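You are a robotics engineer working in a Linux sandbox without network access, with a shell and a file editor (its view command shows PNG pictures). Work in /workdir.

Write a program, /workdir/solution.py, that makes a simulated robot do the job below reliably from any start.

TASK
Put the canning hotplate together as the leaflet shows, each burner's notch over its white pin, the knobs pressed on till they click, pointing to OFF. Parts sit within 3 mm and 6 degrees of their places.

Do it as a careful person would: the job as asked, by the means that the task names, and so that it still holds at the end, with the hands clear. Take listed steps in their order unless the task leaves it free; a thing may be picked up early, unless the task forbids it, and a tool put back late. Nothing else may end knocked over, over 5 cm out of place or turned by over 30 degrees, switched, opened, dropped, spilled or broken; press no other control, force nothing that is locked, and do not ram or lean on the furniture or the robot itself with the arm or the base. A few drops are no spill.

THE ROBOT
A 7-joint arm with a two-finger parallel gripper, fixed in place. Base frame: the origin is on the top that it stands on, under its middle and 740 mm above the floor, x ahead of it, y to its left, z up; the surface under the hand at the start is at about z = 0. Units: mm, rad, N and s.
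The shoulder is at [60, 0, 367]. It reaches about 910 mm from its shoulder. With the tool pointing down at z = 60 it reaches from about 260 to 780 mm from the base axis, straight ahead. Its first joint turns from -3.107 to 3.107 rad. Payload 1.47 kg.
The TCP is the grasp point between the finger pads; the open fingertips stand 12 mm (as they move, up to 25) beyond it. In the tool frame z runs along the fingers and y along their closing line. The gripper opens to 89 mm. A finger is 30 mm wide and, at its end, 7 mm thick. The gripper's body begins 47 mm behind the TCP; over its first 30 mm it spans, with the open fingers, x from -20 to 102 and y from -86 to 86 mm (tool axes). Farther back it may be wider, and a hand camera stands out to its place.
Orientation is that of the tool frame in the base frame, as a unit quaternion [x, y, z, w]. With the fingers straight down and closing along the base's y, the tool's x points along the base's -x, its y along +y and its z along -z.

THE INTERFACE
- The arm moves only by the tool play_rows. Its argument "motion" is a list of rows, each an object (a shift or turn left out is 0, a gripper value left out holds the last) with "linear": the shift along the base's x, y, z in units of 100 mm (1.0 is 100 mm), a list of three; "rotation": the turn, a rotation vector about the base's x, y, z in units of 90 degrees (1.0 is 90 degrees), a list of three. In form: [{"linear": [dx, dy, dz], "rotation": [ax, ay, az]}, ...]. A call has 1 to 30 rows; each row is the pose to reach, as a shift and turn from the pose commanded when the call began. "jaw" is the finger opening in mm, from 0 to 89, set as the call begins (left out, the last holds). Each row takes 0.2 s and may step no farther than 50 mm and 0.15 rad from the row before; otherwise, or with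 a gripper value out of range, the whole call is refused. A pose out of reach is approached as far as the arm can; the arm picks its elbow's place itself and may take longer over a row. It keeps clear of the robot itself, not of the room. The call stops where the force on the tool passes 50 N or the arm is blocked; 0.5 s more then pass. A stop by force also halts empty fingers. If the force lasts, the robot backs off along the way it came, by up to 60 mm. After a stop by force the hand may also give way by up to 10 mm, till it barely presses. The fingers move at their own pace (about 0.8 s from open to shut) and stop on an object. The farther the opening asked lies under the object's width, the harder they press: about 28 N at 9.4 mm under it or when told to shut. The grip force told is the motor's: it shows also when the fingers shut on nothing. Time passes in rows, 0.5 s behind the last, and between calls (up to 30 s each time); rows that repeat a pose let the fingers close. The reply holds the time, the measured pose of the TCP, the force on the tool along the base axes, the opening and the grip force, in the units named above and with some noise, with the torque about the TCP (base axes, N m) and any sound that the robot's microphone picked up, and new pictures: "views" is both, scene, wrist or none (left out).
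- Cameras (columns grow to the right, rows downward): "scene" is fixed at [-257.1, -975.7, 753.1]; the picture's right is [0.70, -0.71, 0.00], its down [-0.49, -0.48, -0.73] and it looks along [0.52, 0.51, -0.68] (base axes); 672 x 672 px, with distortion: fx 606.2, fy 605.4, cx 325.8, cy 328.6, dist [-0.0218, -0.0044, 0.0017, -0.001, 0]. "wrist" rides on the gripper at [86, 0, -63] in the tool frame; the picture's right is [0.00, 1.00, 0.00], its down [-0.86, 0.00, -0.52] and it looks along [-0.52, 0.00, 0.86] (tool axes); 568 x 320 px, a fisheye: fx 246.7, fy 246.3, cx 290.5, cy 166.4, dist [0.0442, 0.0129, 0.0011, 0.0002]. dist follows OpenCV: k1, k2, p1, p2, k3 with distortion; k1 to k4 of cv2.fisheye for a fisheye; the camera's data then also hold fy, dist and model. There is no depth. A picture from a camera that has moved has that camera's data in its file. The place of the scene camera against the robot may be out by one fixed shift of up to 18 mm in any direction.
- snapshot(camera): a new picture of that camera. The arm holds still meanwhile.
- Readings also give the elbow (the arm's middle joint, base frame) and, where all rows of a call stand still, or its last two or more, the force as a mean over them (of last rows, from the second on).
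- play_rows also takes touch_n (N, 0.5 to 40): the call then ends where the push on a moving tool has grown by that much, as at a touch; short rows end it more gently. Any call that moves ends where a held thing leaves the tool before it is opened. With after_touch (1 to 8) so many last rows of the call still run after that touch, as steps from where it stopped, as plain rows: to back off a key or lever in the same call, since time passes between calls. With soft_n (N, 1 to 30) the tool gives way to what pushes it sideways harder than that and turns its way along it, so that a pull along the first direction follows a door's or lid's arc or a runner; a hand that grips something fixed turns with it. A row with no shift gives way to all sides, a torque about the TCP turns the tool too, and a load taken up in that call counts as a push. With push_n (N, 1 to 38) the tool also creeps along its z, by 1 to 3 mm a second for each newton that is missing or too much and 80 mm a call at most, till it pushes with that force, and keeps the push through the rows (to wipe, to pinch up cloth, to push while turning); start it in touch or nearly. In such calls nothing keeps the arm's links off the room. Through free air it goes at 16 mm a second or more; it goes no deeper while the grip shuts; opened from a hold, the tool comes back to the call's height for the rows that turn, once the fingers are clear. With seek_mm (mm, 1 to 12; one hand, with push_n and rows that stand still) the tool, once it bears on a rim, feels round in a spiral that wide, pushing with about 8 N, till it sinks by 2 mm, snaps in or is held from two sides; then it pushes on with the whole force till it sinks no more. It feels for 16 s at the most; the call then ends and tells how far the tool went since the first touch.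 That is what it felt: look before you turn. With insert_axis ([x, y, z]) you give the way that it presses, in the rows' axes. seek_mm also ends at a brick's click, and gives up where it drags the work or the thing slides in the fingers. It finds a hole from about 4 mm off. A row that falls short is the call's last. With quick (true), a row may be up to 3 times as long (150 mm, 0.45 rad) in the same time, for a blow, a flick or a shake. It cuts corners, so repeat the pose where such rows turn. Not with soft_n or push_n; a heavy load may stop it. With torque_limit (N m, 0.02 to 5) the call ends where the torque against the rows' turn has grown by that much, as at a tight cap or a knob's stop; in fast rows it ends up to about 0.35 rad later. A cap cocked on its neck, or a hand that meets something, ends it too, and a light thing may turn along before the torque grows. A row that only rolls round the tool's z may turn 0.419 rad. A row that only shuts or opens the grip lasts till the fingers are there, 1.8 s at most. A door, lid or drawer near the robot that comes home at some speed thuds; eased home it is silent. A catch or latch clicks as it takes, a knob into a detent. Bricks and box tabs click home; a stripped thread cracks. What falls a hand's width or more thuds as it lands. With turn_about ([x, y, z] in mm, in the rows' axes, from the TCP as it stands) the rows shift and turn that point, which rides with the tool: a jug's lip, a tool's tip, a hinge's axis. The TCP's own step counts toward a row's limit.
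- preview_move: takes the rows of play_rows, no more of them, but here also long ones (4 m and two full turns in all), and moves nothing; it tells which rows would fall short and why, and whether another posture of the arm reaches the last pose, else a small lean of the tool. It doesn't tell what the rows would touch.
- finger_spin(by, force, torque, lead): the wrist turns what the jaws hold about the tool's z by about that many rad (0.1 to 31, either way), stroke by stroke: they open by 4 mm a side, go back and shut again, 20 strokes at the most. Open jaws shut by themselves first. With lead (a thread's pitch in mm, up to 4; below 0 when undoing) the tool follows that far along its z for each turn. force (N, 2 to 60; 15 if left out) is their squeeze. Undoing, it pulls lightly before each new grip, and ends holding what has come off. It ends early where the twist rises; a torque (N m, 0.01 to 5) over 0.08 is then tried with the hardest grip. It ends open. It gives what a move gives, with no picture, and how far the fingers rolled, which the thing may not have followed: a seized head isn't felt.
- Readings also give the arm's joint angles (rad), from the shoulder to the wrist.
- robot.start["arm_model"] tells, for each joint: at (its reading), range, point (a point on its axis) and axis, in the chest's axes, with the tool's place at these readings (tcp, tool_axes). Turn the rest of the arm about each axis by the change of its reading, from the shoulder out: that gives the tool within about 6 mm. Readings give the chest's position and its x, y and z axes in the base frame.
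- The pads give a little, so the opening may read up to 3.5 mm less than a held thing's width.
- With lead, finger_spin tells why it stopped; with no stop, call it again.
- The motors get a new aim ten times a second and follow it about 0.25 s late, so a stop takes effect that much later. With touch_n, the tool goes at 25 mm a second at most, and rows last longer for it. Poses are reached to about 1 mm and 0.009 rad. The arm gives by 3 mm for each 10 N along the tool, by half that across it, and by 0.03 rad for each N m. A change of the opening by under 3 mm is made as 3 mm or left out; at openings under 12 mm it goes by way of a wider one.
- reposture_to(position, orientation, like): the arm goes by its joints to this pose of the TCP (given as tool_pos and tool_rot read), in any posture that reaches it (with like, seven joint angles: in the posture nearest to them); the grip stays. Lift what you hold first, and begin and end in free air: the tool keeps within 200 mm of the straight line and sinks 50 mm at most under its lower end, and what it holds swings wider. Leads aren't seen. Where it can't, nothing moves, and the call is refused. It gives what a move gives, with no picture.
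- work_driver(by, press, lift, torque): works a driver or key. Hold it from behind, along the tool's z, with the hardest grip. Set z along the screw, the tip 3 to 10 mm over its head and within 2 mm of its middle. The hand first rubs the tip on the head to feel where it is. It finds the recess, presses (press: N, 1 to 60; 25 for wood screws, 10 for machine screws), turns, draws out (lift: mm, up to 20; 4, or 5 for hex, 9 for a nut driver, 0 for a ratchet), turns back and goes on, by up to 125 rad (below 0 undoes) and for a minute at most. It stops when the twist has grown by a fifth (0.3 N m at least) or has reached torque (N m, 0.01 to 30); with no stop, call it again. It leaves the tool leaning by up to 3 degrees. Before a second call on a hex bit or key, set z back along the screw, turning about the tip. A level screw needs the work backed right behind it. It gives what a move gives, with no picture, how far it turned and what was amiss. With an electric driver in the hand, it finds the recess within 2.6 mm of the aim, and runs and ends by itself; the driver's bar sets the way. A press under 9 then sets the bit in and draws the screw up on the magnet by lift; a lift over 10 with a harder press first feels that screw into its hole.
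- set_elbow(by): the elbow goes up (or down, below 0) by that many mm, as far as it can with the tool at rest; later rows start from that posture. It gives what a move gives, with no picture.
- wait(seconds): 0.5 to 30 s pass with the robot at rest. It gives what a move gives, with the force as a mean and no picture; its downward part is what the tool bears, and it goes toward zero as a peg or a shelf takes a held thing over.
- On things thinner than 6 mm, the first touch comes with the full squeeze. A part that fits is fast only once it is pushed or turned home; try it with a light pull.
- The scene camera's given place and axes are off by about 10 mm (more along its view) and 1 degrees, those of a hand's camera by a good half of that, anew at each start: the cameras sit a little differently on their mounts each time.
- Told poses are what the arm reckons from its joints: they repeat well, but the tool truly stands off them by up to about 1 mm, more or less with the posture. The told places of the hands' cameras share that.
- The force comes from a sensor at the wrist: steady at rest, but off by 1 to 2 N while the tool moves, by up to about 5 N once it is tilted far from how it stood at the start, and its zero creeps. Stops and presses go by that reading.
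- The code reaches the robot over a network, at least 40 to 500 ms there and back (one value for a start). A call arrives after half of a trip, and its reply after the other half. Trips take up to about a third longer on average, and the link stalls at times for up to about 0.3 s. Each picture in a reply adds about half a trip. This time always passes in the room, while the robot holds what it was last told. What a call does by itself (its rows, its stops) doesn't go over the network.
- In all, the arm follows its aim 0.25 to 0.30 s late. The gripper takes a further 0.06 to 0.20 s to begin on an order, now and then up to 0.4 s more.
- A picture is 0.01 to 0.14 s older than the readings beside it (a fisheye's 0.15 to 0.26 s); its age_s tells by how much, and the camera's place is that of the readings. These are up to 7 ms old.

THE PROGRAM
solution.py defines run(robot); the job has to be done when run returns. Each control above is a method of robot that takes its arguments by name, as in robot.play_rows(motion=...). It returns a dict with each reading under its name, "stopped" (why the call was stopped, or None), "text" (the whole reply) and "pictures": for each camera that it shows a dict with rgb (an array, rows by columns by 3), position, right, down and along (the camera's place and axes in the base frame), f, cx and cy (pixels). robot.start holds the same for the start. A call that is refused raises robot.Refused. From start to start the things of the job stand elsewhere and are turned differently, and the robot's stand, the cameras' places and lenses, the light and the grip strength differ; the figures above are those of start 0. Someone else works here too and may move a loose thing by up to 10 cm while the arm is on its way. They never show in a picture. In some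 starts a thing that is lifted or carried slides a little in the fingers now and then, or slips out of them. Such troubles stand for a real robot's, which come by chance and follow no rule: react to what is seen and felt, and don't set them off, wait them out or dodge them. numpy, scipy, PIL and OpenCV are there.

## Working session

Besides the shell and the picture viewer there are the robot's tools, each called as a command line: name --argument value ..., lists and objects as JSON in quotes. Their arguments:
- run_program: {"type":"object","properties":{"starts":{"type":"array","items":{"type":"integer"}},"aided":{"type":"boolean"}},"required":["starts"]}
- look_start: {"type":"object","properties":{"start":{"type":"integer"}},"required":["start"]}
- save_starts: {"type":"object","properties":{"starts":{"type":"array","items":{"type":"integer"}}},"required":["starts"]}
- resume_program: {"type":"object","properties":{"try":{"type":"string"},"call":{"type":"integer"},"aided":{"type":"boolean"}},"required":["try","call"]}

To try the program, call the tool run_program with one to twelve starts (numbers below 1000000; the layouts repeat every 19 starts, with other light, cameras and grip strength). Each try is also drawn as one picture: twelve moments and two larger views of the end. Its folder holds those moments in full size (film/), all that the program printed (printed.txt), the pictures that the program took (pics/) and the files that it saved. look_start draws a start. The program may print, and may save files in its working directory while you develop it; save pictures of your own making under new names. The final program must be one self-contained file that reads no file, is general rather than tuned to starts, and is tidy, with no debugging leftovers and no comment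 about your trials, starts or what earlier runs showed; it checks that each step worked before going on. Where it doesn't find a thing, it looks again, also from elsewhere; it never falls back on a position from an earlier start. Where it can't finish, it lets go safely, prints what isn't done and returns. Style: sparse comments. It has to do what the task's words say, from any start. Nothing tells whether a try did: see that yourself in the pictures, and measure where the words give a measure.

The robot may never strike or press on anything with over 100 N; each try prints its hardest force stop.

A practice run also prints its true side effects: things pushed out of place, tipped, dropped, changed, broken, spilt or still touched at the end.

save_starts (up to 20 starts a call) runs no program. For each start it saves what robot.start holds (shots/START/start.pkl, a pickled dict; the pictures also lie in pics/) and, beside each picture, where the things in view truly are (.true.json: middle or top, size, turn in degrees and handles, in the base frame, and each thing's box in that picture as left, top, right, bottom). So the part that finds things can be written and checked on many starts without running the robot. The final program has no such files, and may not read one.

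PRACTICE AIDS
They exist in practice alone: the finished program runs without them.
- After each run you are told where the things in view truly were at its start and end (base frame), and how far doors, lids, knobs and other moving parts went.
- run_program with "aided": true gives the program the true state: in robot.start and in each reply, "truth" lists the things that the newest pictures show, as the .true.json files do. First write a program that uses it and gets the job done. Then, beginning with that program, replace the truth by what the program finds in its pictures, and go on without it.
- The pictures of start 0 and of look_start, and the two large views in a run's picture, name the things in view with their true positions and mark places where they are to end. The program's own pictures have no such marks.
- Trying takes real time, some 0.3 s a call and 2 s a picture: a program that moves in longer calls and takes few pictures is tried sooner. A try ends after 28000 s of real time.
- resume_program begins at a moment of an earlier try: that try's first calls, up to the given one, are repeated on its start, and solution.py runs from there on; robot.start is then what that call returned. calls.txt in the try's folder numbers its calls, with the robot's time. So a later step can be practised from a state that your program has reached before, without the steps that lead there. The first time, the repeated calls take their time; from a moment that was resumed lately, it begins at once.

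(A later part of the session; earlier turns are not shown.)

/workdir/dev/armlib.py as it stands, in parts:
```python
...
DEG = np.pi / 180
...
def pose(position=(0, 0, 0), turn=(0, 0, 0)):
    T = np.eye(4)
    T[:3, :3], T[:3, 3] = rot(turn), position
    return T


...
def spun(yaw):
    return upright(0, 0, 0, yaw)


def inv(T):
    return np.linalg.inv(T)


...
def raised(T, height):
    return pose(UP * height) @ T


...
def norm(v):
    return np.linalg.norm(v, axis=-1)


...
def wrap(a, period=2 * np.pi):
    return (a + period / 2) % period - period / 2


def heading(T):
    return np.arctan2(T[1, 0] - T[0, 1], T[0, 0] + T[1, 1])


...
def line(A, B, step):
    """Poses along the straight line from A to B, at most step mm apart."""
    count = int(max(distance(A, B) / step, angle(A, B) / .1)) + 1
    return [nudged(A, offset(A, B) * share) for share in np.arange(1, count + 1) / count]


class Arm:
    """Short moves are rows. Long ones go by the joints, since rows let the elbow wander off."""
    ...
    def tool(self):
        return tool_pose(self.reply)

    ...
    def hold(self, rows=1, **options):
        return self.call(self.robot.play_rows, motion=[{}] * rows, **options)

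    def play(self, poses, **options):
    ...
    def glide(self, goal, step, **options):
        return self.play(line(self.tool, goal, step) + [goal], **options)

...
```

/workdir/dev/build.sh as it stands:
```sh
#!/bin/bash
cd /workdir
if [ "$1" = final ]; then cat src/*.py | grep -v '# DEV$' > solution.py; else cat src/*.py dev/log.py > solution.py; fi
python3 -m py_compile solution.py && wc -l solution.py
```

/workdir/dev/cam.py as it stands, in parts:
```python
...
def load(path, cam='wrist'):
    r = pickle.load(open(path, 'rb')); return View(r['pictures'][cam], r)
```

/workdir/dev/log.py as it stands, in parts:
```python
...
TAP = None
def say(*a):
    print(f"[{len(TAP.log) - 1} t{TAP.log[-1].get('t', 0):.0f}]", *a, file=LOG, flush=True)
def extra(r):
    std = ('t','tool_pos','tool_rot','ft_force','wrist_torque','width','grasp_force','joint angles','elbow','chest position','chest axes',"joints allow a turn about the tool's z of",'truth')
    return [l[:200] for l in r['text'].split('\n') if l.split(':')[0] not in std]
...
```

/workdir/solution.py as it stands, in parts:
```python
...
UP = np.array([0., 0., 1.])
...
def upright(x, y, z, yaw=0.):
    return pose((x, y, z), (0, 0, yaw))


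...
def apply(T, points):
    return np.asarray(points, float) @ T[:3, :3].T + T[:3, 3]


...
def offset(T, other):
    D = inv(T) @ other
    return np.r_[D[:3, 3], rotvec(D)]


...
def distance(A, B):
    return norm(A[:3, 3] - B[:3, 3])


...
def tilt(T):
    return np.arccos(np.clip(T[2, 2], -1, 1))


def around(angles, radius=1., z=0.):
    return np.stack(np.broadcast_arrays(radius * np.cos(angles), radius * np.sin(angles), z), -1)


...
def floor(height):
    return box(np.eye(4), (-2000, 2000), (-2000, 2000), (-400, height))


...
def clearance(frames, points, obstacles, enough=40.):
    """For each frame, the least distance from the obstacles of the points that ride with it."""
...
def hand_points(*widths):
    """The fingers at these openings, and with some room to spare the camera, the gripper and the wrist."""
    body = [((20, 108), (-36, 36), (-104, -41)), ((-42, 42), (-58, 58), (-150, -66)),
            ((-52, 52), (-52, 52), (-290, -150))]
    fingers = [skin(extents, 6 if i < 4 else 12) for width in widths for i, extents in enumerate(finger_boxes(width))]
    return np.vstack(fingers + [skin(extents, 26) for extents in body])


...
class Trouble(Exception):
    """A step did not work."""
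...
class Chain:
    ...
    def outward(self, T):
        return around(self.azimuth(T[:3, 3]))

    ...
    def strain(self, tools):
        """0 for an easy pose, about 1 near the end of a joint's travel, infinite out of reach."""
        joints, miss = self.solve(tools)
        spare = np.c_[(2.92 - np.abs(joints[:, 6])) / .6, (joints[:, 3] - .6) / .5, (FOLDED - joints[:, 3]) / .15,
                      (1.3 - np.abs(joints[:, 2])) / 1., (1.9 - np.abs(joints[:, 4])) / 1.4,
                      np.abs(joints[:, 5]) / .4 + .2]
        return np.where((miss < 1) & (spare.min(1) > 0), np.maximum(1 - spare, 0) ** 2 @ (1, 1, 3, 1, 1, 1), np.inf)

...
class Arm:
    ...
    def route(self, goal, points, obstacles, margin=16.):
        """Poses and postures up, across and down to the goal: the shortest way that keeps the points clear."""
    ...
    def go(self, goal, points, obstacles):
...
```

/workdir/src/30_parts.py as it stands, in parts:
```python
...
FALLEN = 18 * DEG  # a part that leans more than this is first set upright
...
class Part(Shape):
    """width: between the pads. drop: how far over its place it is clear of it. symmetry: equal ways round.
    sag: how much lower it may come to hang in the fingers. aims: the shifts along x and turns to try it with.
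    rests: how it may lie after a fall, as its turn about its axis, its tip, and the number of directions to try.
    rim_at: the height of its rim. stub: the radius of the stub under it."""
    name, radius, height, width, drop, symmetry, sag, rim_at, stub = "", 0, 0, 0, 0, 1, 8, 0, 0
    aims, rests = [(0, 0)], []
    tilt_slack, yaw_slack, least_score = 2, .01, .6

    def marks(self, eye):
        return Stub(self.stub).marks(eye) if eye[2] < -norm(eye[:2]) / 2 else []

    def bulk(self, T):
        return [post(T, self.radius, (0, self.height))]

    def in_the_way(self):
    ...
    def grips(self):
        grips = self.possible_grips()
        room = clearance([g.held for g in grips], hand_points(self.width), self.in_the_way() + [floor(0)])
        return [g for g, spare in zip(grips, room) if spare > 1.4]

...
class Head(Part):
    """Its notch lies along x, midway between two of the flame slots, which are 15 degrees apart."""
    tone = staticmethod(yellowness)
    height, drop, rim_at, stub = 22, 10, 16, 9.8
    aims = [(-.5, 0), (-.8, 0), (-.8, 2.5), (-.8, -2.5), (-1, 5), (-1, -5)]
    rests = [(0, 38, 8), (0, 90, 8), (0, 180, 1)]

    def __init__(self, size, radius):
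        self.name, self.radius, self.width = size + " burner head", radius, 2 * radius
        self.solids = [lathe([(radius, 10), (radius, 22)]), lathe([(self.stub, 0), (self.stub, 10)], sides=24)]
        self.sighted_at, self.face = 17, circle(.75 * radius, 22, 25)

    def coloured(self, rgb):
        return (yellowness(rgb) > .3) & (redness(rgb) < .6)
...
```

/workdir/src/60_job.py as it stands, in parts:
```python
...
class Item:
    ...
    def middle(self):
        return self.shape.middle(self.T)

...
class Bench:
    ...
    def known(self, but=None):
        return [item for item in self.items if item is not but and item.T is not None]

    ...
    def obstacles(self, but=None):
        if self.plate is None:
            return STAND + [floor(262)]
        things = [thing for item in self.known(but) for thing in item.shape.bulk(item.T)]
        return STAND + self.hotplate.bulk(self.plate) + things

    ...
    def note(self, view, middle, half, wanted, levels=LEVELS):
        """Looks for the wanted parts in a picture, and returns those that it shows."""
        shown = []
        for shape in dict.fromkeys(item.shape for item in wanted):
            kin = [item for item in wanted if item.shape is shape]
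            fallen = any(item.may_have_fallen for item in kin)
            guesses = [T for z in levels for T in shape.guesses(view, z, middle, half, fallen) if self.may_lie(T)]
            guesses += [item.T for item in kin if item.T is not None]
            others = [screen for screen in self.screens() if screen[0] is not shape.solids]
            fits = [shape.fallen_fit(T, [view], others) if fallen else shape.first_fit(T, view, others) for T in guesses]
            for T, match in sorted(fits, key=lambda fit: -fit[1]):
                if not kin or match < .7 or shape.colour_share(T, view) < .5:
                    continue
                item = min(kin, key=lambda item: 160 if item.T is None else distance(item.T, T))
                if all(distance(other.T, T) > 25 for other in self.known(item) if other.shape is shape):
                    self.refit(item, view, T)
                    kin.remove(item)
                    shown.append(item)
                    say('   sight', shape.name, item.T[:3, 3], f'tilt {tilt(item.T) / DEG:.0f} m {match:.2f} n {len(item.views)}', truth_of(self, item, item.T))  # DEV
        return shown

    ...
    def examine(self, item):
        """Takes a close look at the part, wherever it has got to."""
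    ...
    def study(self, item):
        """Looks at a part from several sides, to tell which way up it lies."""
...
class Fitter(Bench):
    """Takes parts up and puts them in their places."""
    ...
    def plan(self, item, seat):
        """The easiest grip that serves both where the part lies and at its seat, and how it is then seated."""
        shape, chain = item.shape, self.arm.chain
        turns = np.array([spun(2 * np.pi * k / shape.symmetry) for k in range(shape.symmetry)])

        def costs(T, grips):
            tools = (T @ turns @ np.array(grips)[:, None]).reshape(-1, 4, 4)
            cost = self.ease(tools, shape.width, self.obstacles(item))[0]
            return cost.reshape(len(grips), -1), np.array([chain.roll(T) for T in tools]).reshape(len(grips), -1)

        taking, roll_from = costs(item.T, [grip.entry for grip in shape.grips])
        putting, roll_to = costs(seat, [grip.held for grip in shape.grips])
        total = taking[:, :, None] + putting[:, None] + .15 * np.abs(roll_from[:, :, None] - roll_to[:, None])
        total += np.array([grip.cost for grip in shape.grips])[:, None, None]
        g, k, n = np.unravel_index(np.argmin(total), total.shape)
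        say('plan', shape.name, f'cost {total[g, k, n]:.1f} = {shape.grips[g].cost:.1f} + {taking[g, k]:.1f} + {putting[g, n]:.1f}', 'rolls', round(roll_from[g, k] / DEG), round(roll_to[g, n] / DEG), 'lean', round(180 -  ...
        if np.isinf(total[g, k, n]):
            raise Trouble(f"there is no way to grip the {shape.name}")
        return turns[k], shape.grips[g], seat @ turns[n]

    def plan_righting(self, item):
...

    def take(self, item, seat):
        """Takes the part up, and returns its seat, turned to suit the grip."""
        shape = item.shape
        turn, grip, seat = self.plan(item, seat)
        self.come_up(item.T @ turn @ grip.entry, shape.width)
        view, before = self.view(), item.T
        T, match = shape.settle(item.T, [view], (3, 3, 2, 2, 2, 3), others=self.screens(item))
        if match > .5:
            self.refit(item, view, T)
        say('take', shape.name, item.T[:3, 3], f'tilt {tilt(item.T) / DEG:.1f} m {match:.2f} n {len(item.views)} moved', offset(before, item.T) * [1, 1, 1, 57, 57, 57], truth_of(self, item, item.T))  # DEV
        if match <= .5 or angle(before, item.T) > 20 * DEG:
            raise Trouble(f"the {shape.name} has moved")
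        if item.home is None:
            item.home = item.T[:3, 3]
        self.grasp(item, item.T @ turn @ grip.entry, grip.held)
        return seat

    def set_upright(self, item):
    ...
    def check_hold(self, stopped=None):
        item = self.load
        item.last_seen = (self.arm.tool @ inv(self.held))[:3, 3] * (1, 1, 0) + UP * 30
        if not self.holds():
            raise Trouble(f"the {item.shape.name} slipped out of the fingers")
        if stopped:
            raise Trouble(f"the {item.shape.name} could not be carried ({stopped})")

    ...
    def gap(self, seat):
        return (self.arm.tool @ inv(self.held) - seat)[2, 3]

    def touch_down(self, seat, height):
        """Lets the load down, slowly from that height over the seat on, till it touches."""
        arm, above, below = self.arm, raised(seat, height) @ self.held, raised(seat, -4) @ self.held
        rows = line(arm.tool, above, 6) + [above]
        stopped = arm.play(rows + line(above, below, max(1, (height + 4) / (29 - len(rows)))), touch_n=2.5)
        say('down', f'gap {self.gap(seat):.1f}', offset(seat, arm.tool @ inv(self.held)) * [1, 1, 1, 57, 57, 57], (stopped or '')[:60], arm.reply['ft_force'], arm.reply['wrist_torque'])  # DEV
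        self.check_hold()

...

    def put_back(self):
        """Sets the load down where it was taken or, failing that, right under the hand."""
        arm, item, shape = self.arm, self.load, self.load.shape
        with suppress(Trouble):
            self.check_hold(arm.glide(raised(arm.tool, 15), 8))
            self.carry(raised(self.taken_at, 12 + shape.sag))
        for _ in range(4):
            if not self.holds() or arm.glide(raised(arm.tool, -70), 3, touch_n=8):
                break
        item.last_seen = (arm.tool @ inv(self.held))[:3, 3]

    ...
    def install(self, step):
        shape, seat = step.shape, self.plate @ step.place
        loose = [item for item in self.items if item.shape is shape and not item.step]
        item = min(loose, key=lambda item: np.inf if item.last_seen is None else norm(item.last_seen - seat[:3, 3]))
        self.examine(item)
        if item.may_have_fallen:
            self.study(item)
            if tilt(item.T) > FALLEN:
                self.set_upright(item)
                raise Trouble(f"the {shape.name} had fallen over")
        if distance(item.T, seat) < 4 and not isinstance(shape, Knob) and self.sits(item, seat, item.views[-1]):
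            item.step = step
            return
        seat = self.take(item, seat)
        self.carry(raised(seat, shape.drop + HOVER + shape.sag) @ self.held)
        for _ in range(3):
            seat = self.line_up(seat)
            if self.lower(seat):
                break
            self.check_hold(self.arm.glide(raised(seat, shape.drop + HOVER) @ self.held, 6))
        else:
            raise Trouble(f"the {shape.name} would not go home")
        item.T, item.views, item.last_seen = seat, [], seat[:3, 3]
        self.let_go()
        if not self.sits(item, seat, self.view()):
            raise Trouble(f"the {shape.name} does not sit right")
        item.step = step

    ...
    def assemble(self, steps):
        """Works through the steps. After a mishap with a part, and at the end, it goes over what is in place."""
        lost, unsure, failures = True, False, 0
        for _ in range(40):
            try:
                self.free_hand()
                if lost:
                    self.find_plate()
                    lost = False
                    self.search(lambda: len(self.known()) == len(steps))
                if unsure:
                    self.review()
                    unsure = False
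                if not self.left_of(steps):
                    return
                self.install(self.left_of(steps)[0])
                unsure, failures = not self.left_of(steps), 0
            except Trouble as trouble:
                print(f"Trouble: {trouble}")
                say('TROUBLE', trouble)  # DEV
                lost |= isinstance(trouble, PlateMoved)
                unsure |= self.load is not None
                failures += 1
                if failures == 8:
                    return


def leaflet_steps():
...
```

resume_program --try "027_start39" --call 302 --aided true

```text
start 39: the program ran to its end; ended at 871 s after 121 calls; force stops 0; side effects: small head is still touched; picture: runs/028_start39/film.png
truly, at the start (base frame, mm): canning hotplate middle [270.0, -330.0, 40.0], turned -90.0 degrees; drip ring middle [187.0, 55.0, 16.0], turned -90.0 degrees; large burner head middle [285.0, -580.0, 19.0], turned -125.0 degrees; large burner cap middle [380.0, -80.0, 16.0], turned -90.0 degrees; pan support middle [397.0, 98.0, 28.0], turned -3.0 degrees; drip ring middle [162.0, -759.0, 16.0], turned -69.0 degrees; small burner head middle [291.0, -22.0, 19.0], turned 31.0 degrees; small burner cap middle [383.0, -593.0, 16.0], turned 11.0 degrees; pan support middle [348.0, -713.0, 32.0], turned -90.0 degrees; canning hotplate knob middle [180.0, -80.0, 21.0], turned -50.0 degrees; canning hotplate knob middle [117.0, -587.0, 19.0], turned 14.0 degrees; canning hotplate leaflet middle [530.0, -330.0, 133.0], turned -90.0 degrees; burner board middle [275.0, 5.0, 4.0], turned -90.0 degrees
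truly, at the end (base frame, mm): canning hotplate middle [270.0, -330.0, 40.0], turned -90.0 degrees; drip ring middle [290.0, -245.0, 66.0], turned -164.0 degrees; large burner head middle [291.0, -244.0, 71.0], turned -89.0 degrees; large burner cap middle [434.0, -105.0, 13.0], turned -148.0 degrees; pan support middle [397.0, 99.0, 28.0], turned -3.0 degrees; drip ring middle [289.0, -416.0, 66.0], turned -53.0 degrees; small burner head middle [287.0, -416.0, 81.0], turned -100.0 degrees; small burner cap middle [415.0, -574.0, 16.0], turned -108.0 degrees; pan support middle [348.0, -713.0, 32.0], turned -90.0 degrees; canning hotplate knob middle [116.0, -624.0, 18.0], turned -42.0 degrees; canning hotplate leaflet middle [540.0, -336.0, 133.0], turned -93.0 degrees; second burner board middle [275.0, -665.0, 4.0], turned -90.0 degrees; burner board middle [275.0, 5.0, 4.0], turned -90.0 degrees
.7] F [1.2 0.7 2.9] at [20.7 24.1] ([288.0, -417.0, 80.0], -94.0, 1)
0.5 0 0 [ 0.4 -0.1] [0.7 0.4 8.9] F [1.3 0.7 3. ] at [10.   6.7] ([288.0, -417.0, 80.0], -94.0, 1)
1 0 0 [1.1 0. ] [ 1.4 -0.2  8.5] F [1.1 1.8 2.7] at [25.9  7.4] ([289.0, -417.0, 79.0], -94.0, 1)
1.5 0 0 [ 1.5 -0.4] [2.6 0.3 7.3] F [2.6 0.9 0.9] at [ 55.6 -11.1] ([289.0, -416.0, 77.0], -94.0, 1)
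2 0 0 [2.6 0. ] [2.3 0.3 7.4] F [ 0.6  0.4 -0.2] at [   0. -150.] ([289.0, -416.0, 77.0], -94.0, 1)
-0.5 0 0 [-0.7  0.2] [-0.5  0.1  9.7] F [-0.7  1.1  3.9] at [-0.  -7.7] ([287.0, -417.0, 81.0], -94.0, 1)
-1 0 0 [-0.4  0.3] [-2.1 -0.7  9.6] F [-0.5  0.5  4.1] at [-0.   9.8] ([285.0, -418.0, 81.0], -94.0, 1)
-1.5 0 0 [-0.9  0.3] [-2.1 -0.2  9.6] F [-0.1  0.4  4.1] at [-22.   12.2] ([285.0, -417.0, 81.0], -94.0, 1)
-2 0 0 [-1.8  0.6] [-1.8 -0.7  9.7] F [-0.3  0.9  3.6] at [-11.1  -2.8] ([285.0, -418.0, 81.0], -94.0, 1)
-2.5 0 0 [-2.6  0.3] [-2.5  0.  10. ] F [-0.3  0.7  3.7] at [-13.5   5.4] ([285.0, -417.0, 81.0], -94.0, 1)
-0.5 0.5 0 [-0.3 -0.2] [-1.   0.5  9.8] F [-0.2  0.4  3.6] at [-0.  -2.8] ([286.0, -417.0, 81.0], -94.0, 0)
-0.5 1 0 [0.1 1. ] [-0.7  0.9  9.3] F [-0.4  0.9  4.3] at [-14.   0.] ([286.0, -416.0, 81.0], -94.0, 1)
-0.5 1.5 0 [-0.6  1. ] [-0.3  1.6  9.5] F [-0.3  0.5  3.9] at [-17.9  12.8] ([287.0, -415.0, 81.0], -94.0, 1)
-0.5 2 0 [-0.2  1.8] [-0.5  2.4  9.4] F [0.  0.4 3.9] at [-15.4  12.8] ([287.0, -415.0, 81.0], -94.0, 1)
-0.5 -0.5 0 [ 0.  -0.7] [-0.5 -0.3  9.6] F [-0.6  0.4  4.1] at [-0.  12.2] ([287.0, -417.0, 81.0], -94.0, 1)
-0.5 -1 0 [-0.8 -1. ] [-0.7 -1.4  9.4] F [-0.6  0.8  3.9] at [-5.1  2.6] ([286.0, -418.0, 81.0], -94.0, 1)
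-0.5 -1.5 0 [-0.5 -1.4] [-0.6 -1.4  9.5] F [-0.5  0.8  4.1] at [-7.3  0. ] ([287.0, -418.0, 81.0], -94.0, 1)
-0.5 -2 0 [-0.2 -1.7] [-0.6 -2.9  9.7] F [ 0.  -1.4  3.8] at [-13.2 -13.2] ([287.0, -419.0, 81.0], -94.0, 1)
-0.5 0 2 [-0.5  0.1] [-0.6 -0.5  9.3] F [-0.2 -1.5  3.6] at [-8.3 -8.3] ([287.0, -417.0, 81.0], -92.0, 1)
-0.5 0 4 [-0.6 -0.4] [-0.3  0.2  9.4] F [0.  0.8 3.9] at [-12.8  -7.7] ([287.0, -417.0, 81.0], -90.0, 1)
-0.5 0 6 [-0.3 -0.1] [-0.3  0.1  9.2] F [0.  1.  3.8] at [-13.2   7.9] ([287.0, -417.0, 81.0], -88.0, 1)
-0.5 0 -2 [-0.8 -0.2] [-0.5  0.1  9.3] F [-0.3  0.7  3.9] at [-0.  -5.1] ([287.0, -417.0, 81.0], -96.0, 1)
-0.5 0 -4 [-0.4 -0.2] [-0.4  0.   9. ] F [-0.3  0.9  4.4] at [-9.1 -2.3] ([287.0, -417.0, 81.0], -98.0, 2)
-0.5 0 -6 [-0.4 -0.5] [-0.2 -0.1  9.1] F [ 0.2 -1.4  3.5] at [-25.7 -11.4] ([287.0, -416.0, 81.0], -100.0, 2)
```

```bash
cd /workdir; cat dev/armlib.py - > solution.py <<'E'

def run(robot):
    np.set_printoptions(precision=1, suppress=True, linewidth=200)
    arm = Arm(robot); T0 = arm.tool
    def head():
        c = [t for t in arm.reply.get('truth', []) if 'head' in t['name']]
        t = min(c, key=lambda t: norm(np.array(t['centre']) - T0[:3, 3]))
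        return t['centre'], t['yaw'], t['tilt']
    arm.hold(3, views='wrist'); out = open('out.txt', 'w'); print(T0[:3,3], T0[:3,0], head(), file=out)
    D = []
    for k in range(10):
        arm.play([pose((.37 * k - 1.5, 1.5 - .29 * k, .23 * k)) @ T0 @ spun(k * .3 * DEG)] * 3)
        D.append(np.r_[head()[0] - arm.tool[:3, 3], head()[1] - wrap(heading(arm.tool @ inv(T0))) / DEG])
    D = np.mean(D, 0); print(D, file=out)
    T0 = T0 @ spun((90 + D[3]) * DEG); T0[:3, 3] = np.array([289.8, -416.2, 71]) - D[:3]
    tries = [(x, 0, 0) for x in (0, .5, 1, 1.5, 2, 0, -.5, -1, -1.5, -2)] + [(0, y, 0) for y in (0, .5, 1, 1.5, -.5, -1, -1.5)] + [(0, 0, a) for a in (2, 4, 6, -2, -4, -6)]
    for dx, dy, yaw in tries:
        G = pose((dx, dy, 0)) @ T0 @ spun(-yaw * DEG)
        arm.glide(raised(arm.tool, T0[2,3] + 13 - arm.tool[2,3]), 3)
        arm.play([raised(G, 13)] * 3); arm.hold(3); F0, M0, A = np.array(arm.reply['ft_force']), np.array(arm.reply['wrist_torque']), arm.tool
        s = arm.play(line(raised(G, 13), raised(G, 3), .6), touch_n=2)
        B = arm.tool; txt = ''; h = head()
        if s:
            arm.play([raised(B, -1.8)] * 3); F, M = arm.reply['ft_force'] - F0, (arm.reply['wrist_torque'] - M0) * 1000
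            txt = f'F {F} at {np.array([-M[1], M[0]]) / F[2]} {(arm.tool - T0)[:3,3]}'
        print(dx, dy, yaw, (A - T0)[:2,3], (B - T0)[:3,3], txt, h, file=out, flush=True)
E
```

```text
(no output)
```

resume_program --try "027_start39" --call 302 --aided true

```text
start 39: the program ran to its end; ended at 886 s after 114 calls; force stops 0; side effects: small head is still touched; picture: runs/029_start39/film.png
truly, at the start (base frame, mm): canning hotplate middle [270.0, -330.0, 40.0], turned -90.0 degrees; drip ring middle [187.0, 55.0, 16.0], turned -90.0 degrees; large burner head middle [285.0, -580.0, 19.0], turned -125.0 degrees; large burner cap middle [380.0, -80.0, 16.0], turned -90.0 degrees; pan support middle [397.0, 98.0, 28.0], turned -3.0 degrees; drip ring middle [162.0, -759.0, 16.0], turned -69.0 degrees; small burner head middle [291.0, -22.0, 19.0], turned 31.0 degrees; small burner cap middle [383.0, -593.0, 16.0], turned 11.0 degrees; pan support middle [348.0, -713.0, 32.0], turned -90.0 degrees; canning hotplate knob middle [180.0, -80.0, 21.0], turned -50.0 degrees; canning hotplate knob middle [117.0, -587.0, 19.0], turned 14.0 degrees; canning hotplate leaflet middle [530.0, -330.0, 133.0], turned -90.0 degrees; burner board middle [275.0, 5.0, 4.0], turned -90.0 degrees
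truly, at the end (base frame, mm): canning hotplate middle [270.0, -330.0, 40.0], turned -90.0 degrees; drip ring middle [290.0, -245.0, 66.0], turned -164.0 degrees; large burner head middle [291.0, -244.0, 71.0], turned -89.0 degrees; large burner cap middle [433.0, -105.0, 13.0], turned -148.0 degrees; pan support middle [397.0, 99.0, 28.0], turned -3.0 degrees; drip ring middle [289.0, -416.0, 66.0], turned -53.0 degrees; small burner head middle [290.0, -416.0, 74.0], turned -96.0 degrees; small burner cap middle [415.0, -574.0, 16.0], turned -108.0 degrees; pan support middle [348.0, -713.0, 32.0], turned -90.0 degrees; canning hotplate knob middle [116.0, -624.0, 18.0], turned -42.0 degrees; canning hotplate leaflet middle [540.0, -336.0, 133.0], turned -93.0 degrees; second burner board middle [275.0, -665.0, 4.0], turned -90.0 degrees; burner board middle [275.0, 5.0, 4.0], turned -90.0 degrees
```

```bash
cd /workdir; cat runs/029_start39/out.txt
```

```text
[ 290.5 -416.2  139.5] [ 1.   0.3 -0. ] ([287.0, -418.0, 111.0], -94.0, 1)
[ -3.5  -0.6 -28.  -93.9]
0 0 0 [-0.2 -0.5] [-0.1  0.   2.8]  ([290.0, -417.0, 74.0], -90.0, 1)
0.5 0 0 [ 0.8 -0.8] [0.2 0.4 3.1]  ([290.0, -416.0, 74.0], -90.0, 1)
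1 0 0 [ 1.  -0.2] [0.8 0.2 7.8] F [-1.3  2.5  3.2] at [-18.8  12.5] [0.8 0.2 7.8] ([291.0, -417.0, 79.0], -90.0, 1)
1.5 0 0 [ 1.9 -0.3] [1.2 0.1 7.9] F [-0.1  0.4  0.2] at [  50. -250.] [1.1 0.2 6.7] ([291.0, -416.0, 79.0], -90.0, 1)
2 0 0 [ 1.7 -0.8] [2.  0.3 9.5] F [-1.6  0.5  3.1] at [-16.1  12.9] [1.7 0.5 8.6] ([292.0, -416.0, 80.0], -90.0, 1)
0 0 0 [-0.2  0.3] [0.4 0.1 3.2]  ([290.0, -417.0, 74.0], -90.0, 1)
-0.5 0 0 [-0.8  0.4] [ 0.1 -0.2  7.4] F [ 1.   2.6 -0.2] at [ 100. -300.] [ 0.4 -0.4  5.7] ([290.0, -417.0, 78.0], -90.0, 1)
-1 0 0 [-0.1  0.3] [-1.   0.   8.1] F [2.1 0.9 2.8] at [35.7 -7.1] [-1.   0.   8.1] ([289.0, -417.0, 79.0], -90.0, 1)
-1.5 0 0 [-1.4  0.7] [-1.2 -0.3  8.9] F [2.6 0.7 1.7] at [29.4  5.9] [-0.5  0.   8. ] ([289.0, -417.0, 80.0], -90.0, 1)
-2 0 0 [-1.9 -0.1] [-1.3  0.2  8.5] F [2.4 3.1 4.1] at [9.8 2.4] [-1.3  0.1  8.6] ([289.0, -416.0, 79.0], -90.0, 1)
0 0 0 [0.7 0.4] [ 0.1 -0.1  8.2] F [-0.1  0.  -0.1] at [-200.   -0.] [ 0.1 -0.3  6. ] ([290.0, -417.0, 79.0], -90.0, 1)
0 0.5 0 [0.  0.3] [-0.3  1.   3.6]  ([290.0, -416.0, 74.0], -90.0, 1)
0 1 0 [0.  0.6] [0.4 1.2 2.7]  ([290.0, -415.0, 74.0], -90.0, 1)
0 1.5 0 [0.  1.4] [0.  1.5 2.6]  ([290.0, -415.0, 73.0], -90.0, 0)
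0 -0.5 0 [-0.2 -0.4] [-0.2 -0.2  3.6]  ([290.0, -417.0, 74.0], -90.0, 1)
0 -1 0 [-0.4 -0.6] [ 0.8 -0.6  8.7] F [-1.   2.   3.3] at [-21.2  18.2] [ 0.5 -0.5  8. ] ([290.0, -417.0, 80.0], -90.0, 1)
0 -1.5 0 [ 0.  -1.5] [ 0.1 -1.5  8.6] F [-0.4  1.9  3.5] at [-5.7  8.6] [ 0.1 -1.1  8.2] ([290.0, -418.0, 80.0], -90.0, 1)
0 0 2 [ 0.2 -0.2] [0.  0.  2.5]  ([290.0, -417.0, 73.0], -88.0, 0)
0 0 4 [-0.2 -0.8] [0.1 0.8 3.2]  ([290.0, -416.0, 74.0], -86.0, 0)
0 0 6 [0.2 0.5] [ 0.5 -0.7  9.2] F [-0.2  0.7  4.1] at [-19.5   7.3] [ 0.5 -0.6  9.1] ([291.0, -417.0, 80.0], -84.0, 1)
0 0 -2 [0.1 0.3] [ 0.  -0.1  2.7]  ([290.0, -417.0, 74.0], -92.0, 1)
0 0 -4 [-0.1  0. ] [ 0.2 -0.3  3.2]  ([290.0, -417.0, 74.0], -94.0, 1)
0 0 -6 [0.5 0.2] [0.  0.1 3.2]  ([290.0, -416.0, 74.0], -96.0, 0)
```

```bash
cd /workdir; for d in runs/018* runs/019* runs/020* runs/023*; do awk -v n=$(basename $d) '/\] plan /{p=$4" "$5" "$6} /\] down /{g=$5; if (p !~ /knob/) print "DOWN", p, (g<2.5?"ok":"blocked")} /\] seek /{print "SEEK", n, p, g, "->", $5}' $d/say.txt; done | sed 's/ cost//' > /tmp/s.txt; grep DOWN /tmp/s.txt | sort | uniq -c; grep SEEK /tmp/s.txt; grep -h -A1 "down gap" runs/023*/say.txt runs/020*/say.txt | grep -B1 press | grep down | awk '{printf "%s ", $5}'
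```

```text
      1 DOWN drip ring blocked
     42 DOWN drip ring ok
      4 DOWN large burner cap blocked
     16 DOWN large burner cap ok
     22 DOWN large burner head blocked
     19 DOWN large burner head ok
      2 DOWN pan support blocked
     38 DOWN pan support ok
     20 DOWN small burner cap ok
     19 DOWN small burner head blocked
     19 DOWN small burner head ok
SEEK 018_start15 drip ring 2.6 -> 2.6
SEEK 018_start16 large burner cap 4.9 -> 0.4
SEEK 018_start9 pan support 4.6 -> 0.2
SEEK 020_start24 large burner head 7.0 -> -1.8
SEEK 020_start30 small burner head 6.3 -> -3.1
SEEK 020_start31 large burner head 6.7 -> -1.6
SEEK 020_start31 small burner head 7.4 -> -2.8
SEEK 020_start32 large burner cap 3.8 -> -0.3
SEEK 020_start37 pan support 3.1 -> 1.0
SEEK 023_start40 large burner cap 5.0 -> -0.3
SEEK 023_start44 large burner cap 5.5 -> -0.1
10.8 1.5 9.7 9.4 8.9 10.3 9.8 10.5 9.3 4.6 awk: fatal: cannot open file `runs/019_start14/say.txt' for reading: No such file or directory
```

```bash
cd /workdir; python3 - <<'E'
def rep(a,b,n=1):
    global s
    assert s.count(a)==n,(a,s.count(a))
    s=s.replace(a,b)
p='src/60_job.py'; s=open(p).read()
a=s.index('    def touch_down('); b=s.index('    def put_back(')
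s=s[:a]+'''    def touch_down(self, seat):
        """Lets the load down, slowly for the last part, till it touches."""
        arm, height = self.arm, self.load.shape.drop + 4
        above, below = raised(seat, height) @ self.held, raised(seat, -4) @ self.held
        rows = line(arm.tool, above, 6) + [above]
        stopped = arm.play(rows + line(above, below, max(1, (height + 4) / (29 - len(rows)))), touch_n=2.5)
        say('down', f'gap {self.gap(seat):.1f}', offset(seat, arm.tool @ inv(self.held)) * [1, 1, 1, 57, 57, 57], (stopped or '')[:60], arm.reply['ft_force'], arm.reply['wrist_torque'])  # DEV
        self.check_hold()

    def press(self, target, idle):
        """Brings the downward push to the target in steps, or up to a click. It gives way sideways, down a chamfer."""
        arm, clicks = self.arm, self.arm.clicks
        for _ in range(14 + target // 3):
            *sideways, push = arm.reply["ft_force"] - idle
            if arm.clicks > clicks or (abs(target - push) < 1 + target / 24 and norm(sideways) < 1 + target / 10):
                break
            arm.play([pose((*np.multiply(sideways, .18), max(-2.2, (push - target) / 4))) @ arm.tool] * 2)
            say('   press', arm.reply['ft_force'] - idle, arm.tool[:3, 3], arm.reply['stopped'])  # DEV

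    def lower(self, seat):
        """Lets the load down onto its seat, and tells whether it went home."""
        arm, shape, clicks, idle = self.arm, self.load.shape, self.arm.clicks, np.array(self.arm.reply["ft_force"])
        self.touch_down(seat)
        if self.gap(seat) > shape.drop + 3:
            return False
        if isinstance(shape, Knob):
            arm.hold(10, push_n=37, seek_mm=3, insert_axis=[0, 0, -1])
            say('press', f'gap {self.gap(seat):.1f}', extra(arm.reply))  # DEV
            if arm.clicks == clicks and self.gap(seat) < 3:
                self.press(48, idle)
                self.press(0, idle)
            return arm.clicks > clicks
        if self.gap(seat) >= 2.5:
            self.press(6, idle)
            say('eased', f'gap {self.gap(seat):.1f}')  # DEV
        if self.gap(seat) >= 2.5 and not isinstance(shape, Head):
            arm.hold(5, push_n=8, seek_mm=3, insert_axis=[0, 0, -1])
            say('seek', f'gap {self.gap(seat):.1f}', extra(arm.reply))  # DEV
        return self.gap(seat) < 2.5

'''+s[b:]
rep('''                item = min(kin, key=lambda item: 160 if item.T is None else distance(item.T, T))
                if all(distance(other.T, T) > 25 for other in self.known(item) if other.shape is shape):
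''','''                item = min(kin, key=lambda item: 160 if item.T is None else distance(item.T, T))
                alike = [other for other in self.known(item) if other.shape is shape
                         or (type(other.shape) is type(shape) and (other.step or match < .85))]
                if all(norm(other.middle - shape.middle(T)) > 25 for other in alike):
''')
rep('''        if np.isinf(total[g, k, n]):
            raise Trouble(f"there is no way to grip the {shape.name}")
        return turns[k], shape.grips[g], seat @ turns[n]
''','''        return (turns[k], shape.grips[g], seat @ turns[n]) if np.isfinite(total[g, k, n]) else None
''')
rep('''    def take(self, item, seat):
        """Takes the part up, and returns its seat, turned to suit the grip."""
        shape = item.shape
        turn, grip, seat = self.plan(item, seat)
''','''    def take(self, item, seat):
        """Takes the part up and returns its seat, turned to suit the grip. One that lies badly is only set down anew."""
        shape = item.shape
        plan = None if shape.rests and tilt(item.T) > FALLEN else self.plan(item, seat)
        if plan is None:
            if item.may_have_fallen:
                self.set_upright(item)
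            item.upset = True
            raise Trouble(f"the {shape.name} lay so that it could not be fitted")
        turn, grip, seat = plan
''')
rep('''            self.study(item)
            if tilt(item.T) > FALLEN:
                self.set_upright(item)
                raise Trouble(f"the {shape.name} had fallen over")
''','''            self.study(item)
''')
rep('''        if distance(item.T, seat) < 4 and not''','''        if distance(item.T, seat) < 4 and tilt(item.T) < FALLEN and not''')
open(p,'w').write(s)
p='src/30_parts.py'; s=open(p).read()
rep('''    aims = [(-.5, 0), (-.8, 0), (-.8, 2.5), (-.8, -2.5), (-1, 5), (-1, -5)]
''','')
rep('''    aims, rests = [(0, 0)], []
''','''    rests = []
''')
rep(''' aims: the shifts along x and turns to try it with.''','')
open(p,'w').write(s)
E
dev/build.sh; cat >> solution.py <<'E'

def _run(robot):
    steps = leaflet_steps(); F = Fitter(Arm(robot), [s.shape for s in steps]); arm = F.arm; T0 = arm.tool
    def head():
        c = [t for t in arm.reply.get('truth', []) if 'head' in t['name']]
        t = min(c, key=lambda t: norm(np.array(t['centre']) - T0[:3, 3]))
        return t['centre'], t['yaw'], t['tilt']
    D = []
    for k in range(10):
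        arm.play([pose((.37 * k - 1.5, 1.5 - .29 * k, .23 * k)) @ T0 @ spun(k * .3 * DEG)] * 3)
        D.append(np.r_[head()[0] - arm.tool[:3, 3], head()[1] - wrap(heading(arm.tool @ inv(T0))) / DEG])
    D = np.mean(D, 0); say(D)
    T0 = T0 @ spun((90 + D[3]) * DEG); T0[:3, 3] = np.array([289.9, -415.7, 71]) - D[:3]
    seat = upright(289.9, -415.7, 60); F.load, F.width, F.held = F.items[3], 44, inv(seat) @ T0
    for r, a in product((1, 1.6, 2.2), range(0, 360, 60)):
        S = pose(around(a * DEG, r)) @ seat
        arm.glide(raised(arm.tool, T0[2,3] + 16 - arm.tool[2,3]), 4); arm.glide(raised(S, 18) @ F.held, 4); arm.hold()
        t = arm.reply['t']; ok = F.lower(S); say('RESULT', r, a, ok, (arm.tool - T0)[:3, 3], head(), round(arm.reply['t'] - t))
E
```

```text
1538 solution.py
```

resume_program --try "027_start39" --call 302 --aided true

```text
start 39: the program ran to its end; ended at 1029 s after 258 calls; force stops 0; side effects: small head is still touched; picture: runs/030_start39/film.png
truly, at the start (base frame, mm): canning hotplate middle [270.0, -330.0, 40.0], turned -90.0 degrees; drip ring middle [187.0, 55.0, 16.0], turned -90.0 degrees; large burner head middle [285.0, -580.0, 19.0], turned -125.0 degrees; large burner cap middle [380.0, -80.0, 16.0], turned -90.0 degrees; pan support middle [397.0, 98.0, 28.0], turned -3.0 degrees; drip ring middle [162.0, -759.0, 16.0], turned -69.0 degrees; small burner head middle [291.0, -22.0, 19.0], turned 31.0 degrees; small burner cap middle [383.0, -593.0, 16.0], turned 11.0 degrees; pan support middle [348.0, -713.0, 32.0], turned -90.0 degrees; canning hotplate knob middle [180.0, -80.0, 21.0], turned -50.0 degrees; canning hotplate knob middle [117.0, -587.0, 19.0], turned 14.0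 degrees; canning hotplate leaflet middle [530.0, -330.0, 133.0], turned -90.0 degrees; burner board middle [275.0, 5.0, 4.0], turned -90.0 degrees
truly, at the end (base frame, mm): canning hotplate middle [270.0, -330.0, 40.0], turned -90.0 degrees; drip ring middle [291.0, -245.0, 66.0], turned -165.0 degrees; large burner head middle [291.0, -244.0, 71.0], turned -90.0 degrees; large burner cap middle [434.0, -104.0, 12.0], turned -150.0 degrees; pan support middle [397.0, 99.0, 28.0], turned -3.0 degrees; drip ring middle [289.0, -416.0, 66.0], turned -53.0 degrees; small burner head middle [290.0, -416.0, 71.0], turned -90.0 degrees; small burner cap middle [415.0, -574.0, 16.0], turned -108.0 degrees; pan support middle [348.0, -713.0, 32.0], turned -90.0 degrees; canning hotplate knob middle [116.0, -624.0, 18.0], turned -42.0 degrees; canning hotplate leaflet middle [540.0, -336.0, 133.0], turned -93.0 degrees; second burner board middle [275.0, -665.0, 4.0], turned -90.0 degrees; burner board middle [275.0, 5.0, 4.0], turned -90.0 degrees
calls 259 real 1406 cpu 1 sim 1028.5
```

```bash
cd /workdir; grep -E "RESULT|down" runs/030_start39/say.txt | cut -c1-110 | sed -E 's/stopped.*//' | paste - - | awk '{$1=$2="";print}' | cut -c1-200; grep -B16 -m1 "RESULT 2.2" runs/030_start39/say.txt | cut -c1-120
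```

```text
  down gap 0.3 [-0.5 0. 0.3 -0. 0.1 -0.1] [14 t695] RESULT 1 0 True [0.6 0. 0.3] ([291.0, -416.0, 71.0], -90.0, 1) 5
  down gap 7.8 [ 0. -0.4 7.8 -0.1 -0.1 0.2] [27 t712] RESULT 1 60 True [0.6 0. 0.2] ([291.0, -416.0, 71.0], -90.0, 0) 14
  down gap 8.2 [-0.2 -0.3 8.2 -0.2 -0. -0.1] [44 t735] RESULT 1 120 True [0.1 0.2 0. ] ([290.0, -416.0, 71.0], -90.0, 0) 19
  down gap 7.2 [ 0.3 -0.6 7.2 -0.2 -0. 0.4] [59 t755] RESULT 1 180 True [-0.4 -0.3 -0.1] ([290.0, -416.0, 71.0], -90.0, 0) 16
  down gap 0.3 [ 0.6 -0.1 0.3 0.2 -0.1 -0.1] [63 t764] RESULT 1 240 True [ 0.1 -1.2 0.3] ([290.0, -417.0, 71.0], -90.0, 1) 5
  down gap 8.0 [ 0.1 -0.4 8. -0.5 0. 0.3] [77 t783] RESULT 1 300 True [ 0.4 -0.7 -0.3] ([291.0, -417.0, 71.0], -90.0, 0) 15
  down gap 7.7 [-0.2 -0.5 7.7 0.1 0. -0.3] [93 t804] RESULT 1.6 0 True [ 0.4 -0.4 -0.3] ([291.0, -416.0, 71.0], -90.0, 0) 17
  down gap 7.6 [-0.9 -0.8 7.6 -0.2 -0. -0.1] [107 t824] RESULT 1.6 60 True [ 0.1 -0.3 -0.1] ([290.0, -416.0, 71.0], -90.0, 0) 15
  down gap 6.8 [ 0.9 -1. 6.8 -0.2 -0. -0.1] [119 t841] RESULT 1.6 120 True [-0.1 -0.2 -0.2] ([290.0, -416.0, 71.0], -90.0, 0) 13
  down gap 7.1 [ 0.8 -0.5 7.1 0.2 -0.1 -0.3] [132 t859] RESULT 1.6 180 True [-0.5 -0.9 -0.2] ([290.0, -417.0, 71.0], -90.0, 0) 14
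  down gap 7.9 [-0. -0.1 7.9 -0.2 -0. -0.1] [147 t879] RESULT 1.6 240 True [ 0.1 -0.9 -0.3] ([290.0, -417.0, 71.0], -90.0, 0) 16
  down gap 7.1 [-0.4 0.6 7.1 0.2 -0.1 -0.3] [162 t900] RESULT 1.6 300 True [ 0.2 -0.5 -0.3] ([291.0, -416.0, 71.0], -90.0, 0) 16
  down gap 8.5 [-0.3 -0.5 8.5 -0.2 -0. -0.3] [177 t920] RESULT 2.2 0 True [ 0.6 -0.2 -0.5] ([291.0, -416.0, 71.0], -90.0, 0) 16
  down gap 8.8 [-0.6 -0.2 8.8 -0.2 -0. -0.1] [191 t939] RESULT 2.2 60 True [ 0.4 -0.2 -0.5] ([291.0, -416.0, 71.0], -90.0, 0) 15
  down gap 8.0 [ 0.3 -0.6 8. 0.1 0.1 0.1] [207 t961] RESULT 2.2 120 True [ 0.7 -0.6 -0.5] ([291.0, -417.0, 71.0], -90.0, 0) 17
  down gap 7.6 [ 0.9 -0.2 7.6 -0. -0.5 -0.4] [223 t982] RESULT 2.2 180 True [-0.8 -0.4 -0.6] ([290.0, -416.0, 71.0], -90.0, 0) 17
  down gap 7.6 [0.2 0.9 7.6 0.1 0.1 0.1] [241 t1006] RESULT 2.2 240 True [-0.3 -0.6 -0.7] ([290.0, -416.0, 71.0], -90.0, 0) 20
  down gap 7.9 [-0.3 0.1 7.9 -0.1 -0.1 -0.1] [258 t1028] RESULT 2.2 300 True [-0. 0.1 -0.6] ([290.0, -416.0, 71.0], -90.0, 0) 18
[162 t900]    press [-0.9  0.7  6.6] [ 293.8 -415.3   98.8] None
[162 t900] eased gap -0.3
[162 t900] RESULT 1.6 300 True [ 0.2 -0.5 -0.3] ([291.0, -416.0, 71.0], -90.0, 0) 16
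[166 t907] down gap 8.5 [-0.3 -0.5  8.5 -0.2 -0.  -0.3] stopped in row 11: the force on the tool changed by as much  [-1
[167 t908]    press [-0.6  0.3  0.8] [ 295.5 -415.1  107.6] None
[168 t909]    press [-2.2  1.8  4.6] [ 295.1 -415.3  106.8] None
[169 t910]    press [-2.2  1.7  4.6] [ 295.1 -415.2  106.8] None
[170 t912]    press [-2.   0.5  4.1] [ 294.7 -415.1  106.3] None
[171 t913]    press [-2.3 -1.3 -0.1] [ 294.1 -414.7  104.3] None
[172 t914]    press [-0.8 -0.6 -0.1] [ 294.1 -414.5  102.9] None
[173 t915]    press [-0.5 -0.1 -0.4] [ 294.  -414.7  101.3] None
[174 t916]    press [-0.3 -0.3 -0.4] [ 294.  -414.5   99.6] None
[175 t918]    press [-0.4 -0.1  2. ] [ 294.  -414.6   98.6] None
[176 t919]    press [-0.4  0.2  3.7] [ 294.1 -414.7   98.6] None
[177 t920]    press [-1.   1.1  6.6] [ 294.2 -415.    98.6] None
[177 t920] eased gap -0.5
[177 t920] RESULT 2.2 0 True [ 0.6 -0.2 -0.5] ([291.0, -416.0, 71.0], -90.0, 0) 16
```

```bash
cd /workdir; cat > dev/topple.py <<'E'

_install = Fitter.install
_done = set()
def install(F, step):
    if step.shape.rests and id(step) not in _done:
        _done.add(id(step)); arm = F.arm; seat = F.plate @ step.place
        rng = np.random.default_rng(len(TAP.log))
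        item = min([i for i in F.items if i.shape is step.shape and not i.step], key=lambda i: np.inf if i.last_seen is None else norm(i.last_seen - seat[:3, 3]))
        F.examine(item); T0 = item.T; F.take(item, seat)
        pts = np.vstack([hand_points(round(F.width), round(min(89, F.width + 20))), apply(inv(F.held), item.shape.points)])
        lo, hi = (70, 100) if isinstance(item.shape, Knob) else (103, 118)
        for n in range(1500):
            a = rng.uniform(0, 6.3); ang = rng.uniform(lo, hi) * DEG
            T = pose(T0[:3, 3] + UP * rng.uniform(35, 45 + n / 12) + arm.chain.outward(T0) * rng.uniform(0, 10 + n / 30), around(a) * ang) @ spun(heading(T0) + rng.uniform(-3, 3)) @ pose(-UP * 10)
            G = T @ F.held
            if clearance([G, G @ pose(-UP * 40)], pts, F.obstacles() + [floor(8)]).min() > 6 and arm.chain.strain([G])[0] < 1.5 and arm.route(G, pts, F.obstacles()): break
        else: G = raised(arm.tool, 60)
        say('TOPPLE', item.shape.name, n, round(ang / DEG), G[:3, 3], arm.go(G, pts, F.obstacles()))
        F.load = None; arm.hold(4, jaw=float(min(89, F.width + 20))); arm.glide(raised(arm.tool, 50), 20)
        item.last_seen = T[:3, 3] * (1, 1, 0) + UP * 30
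        return
    _install(F, step)
Fitter.install = install
E
sed -i 's/for _ in range(40):/for _ in range(60):/' src/60_job.py; dev/build.sh; cat dev/topple.py >> solution.py
```

```text
1538 solution.py
```

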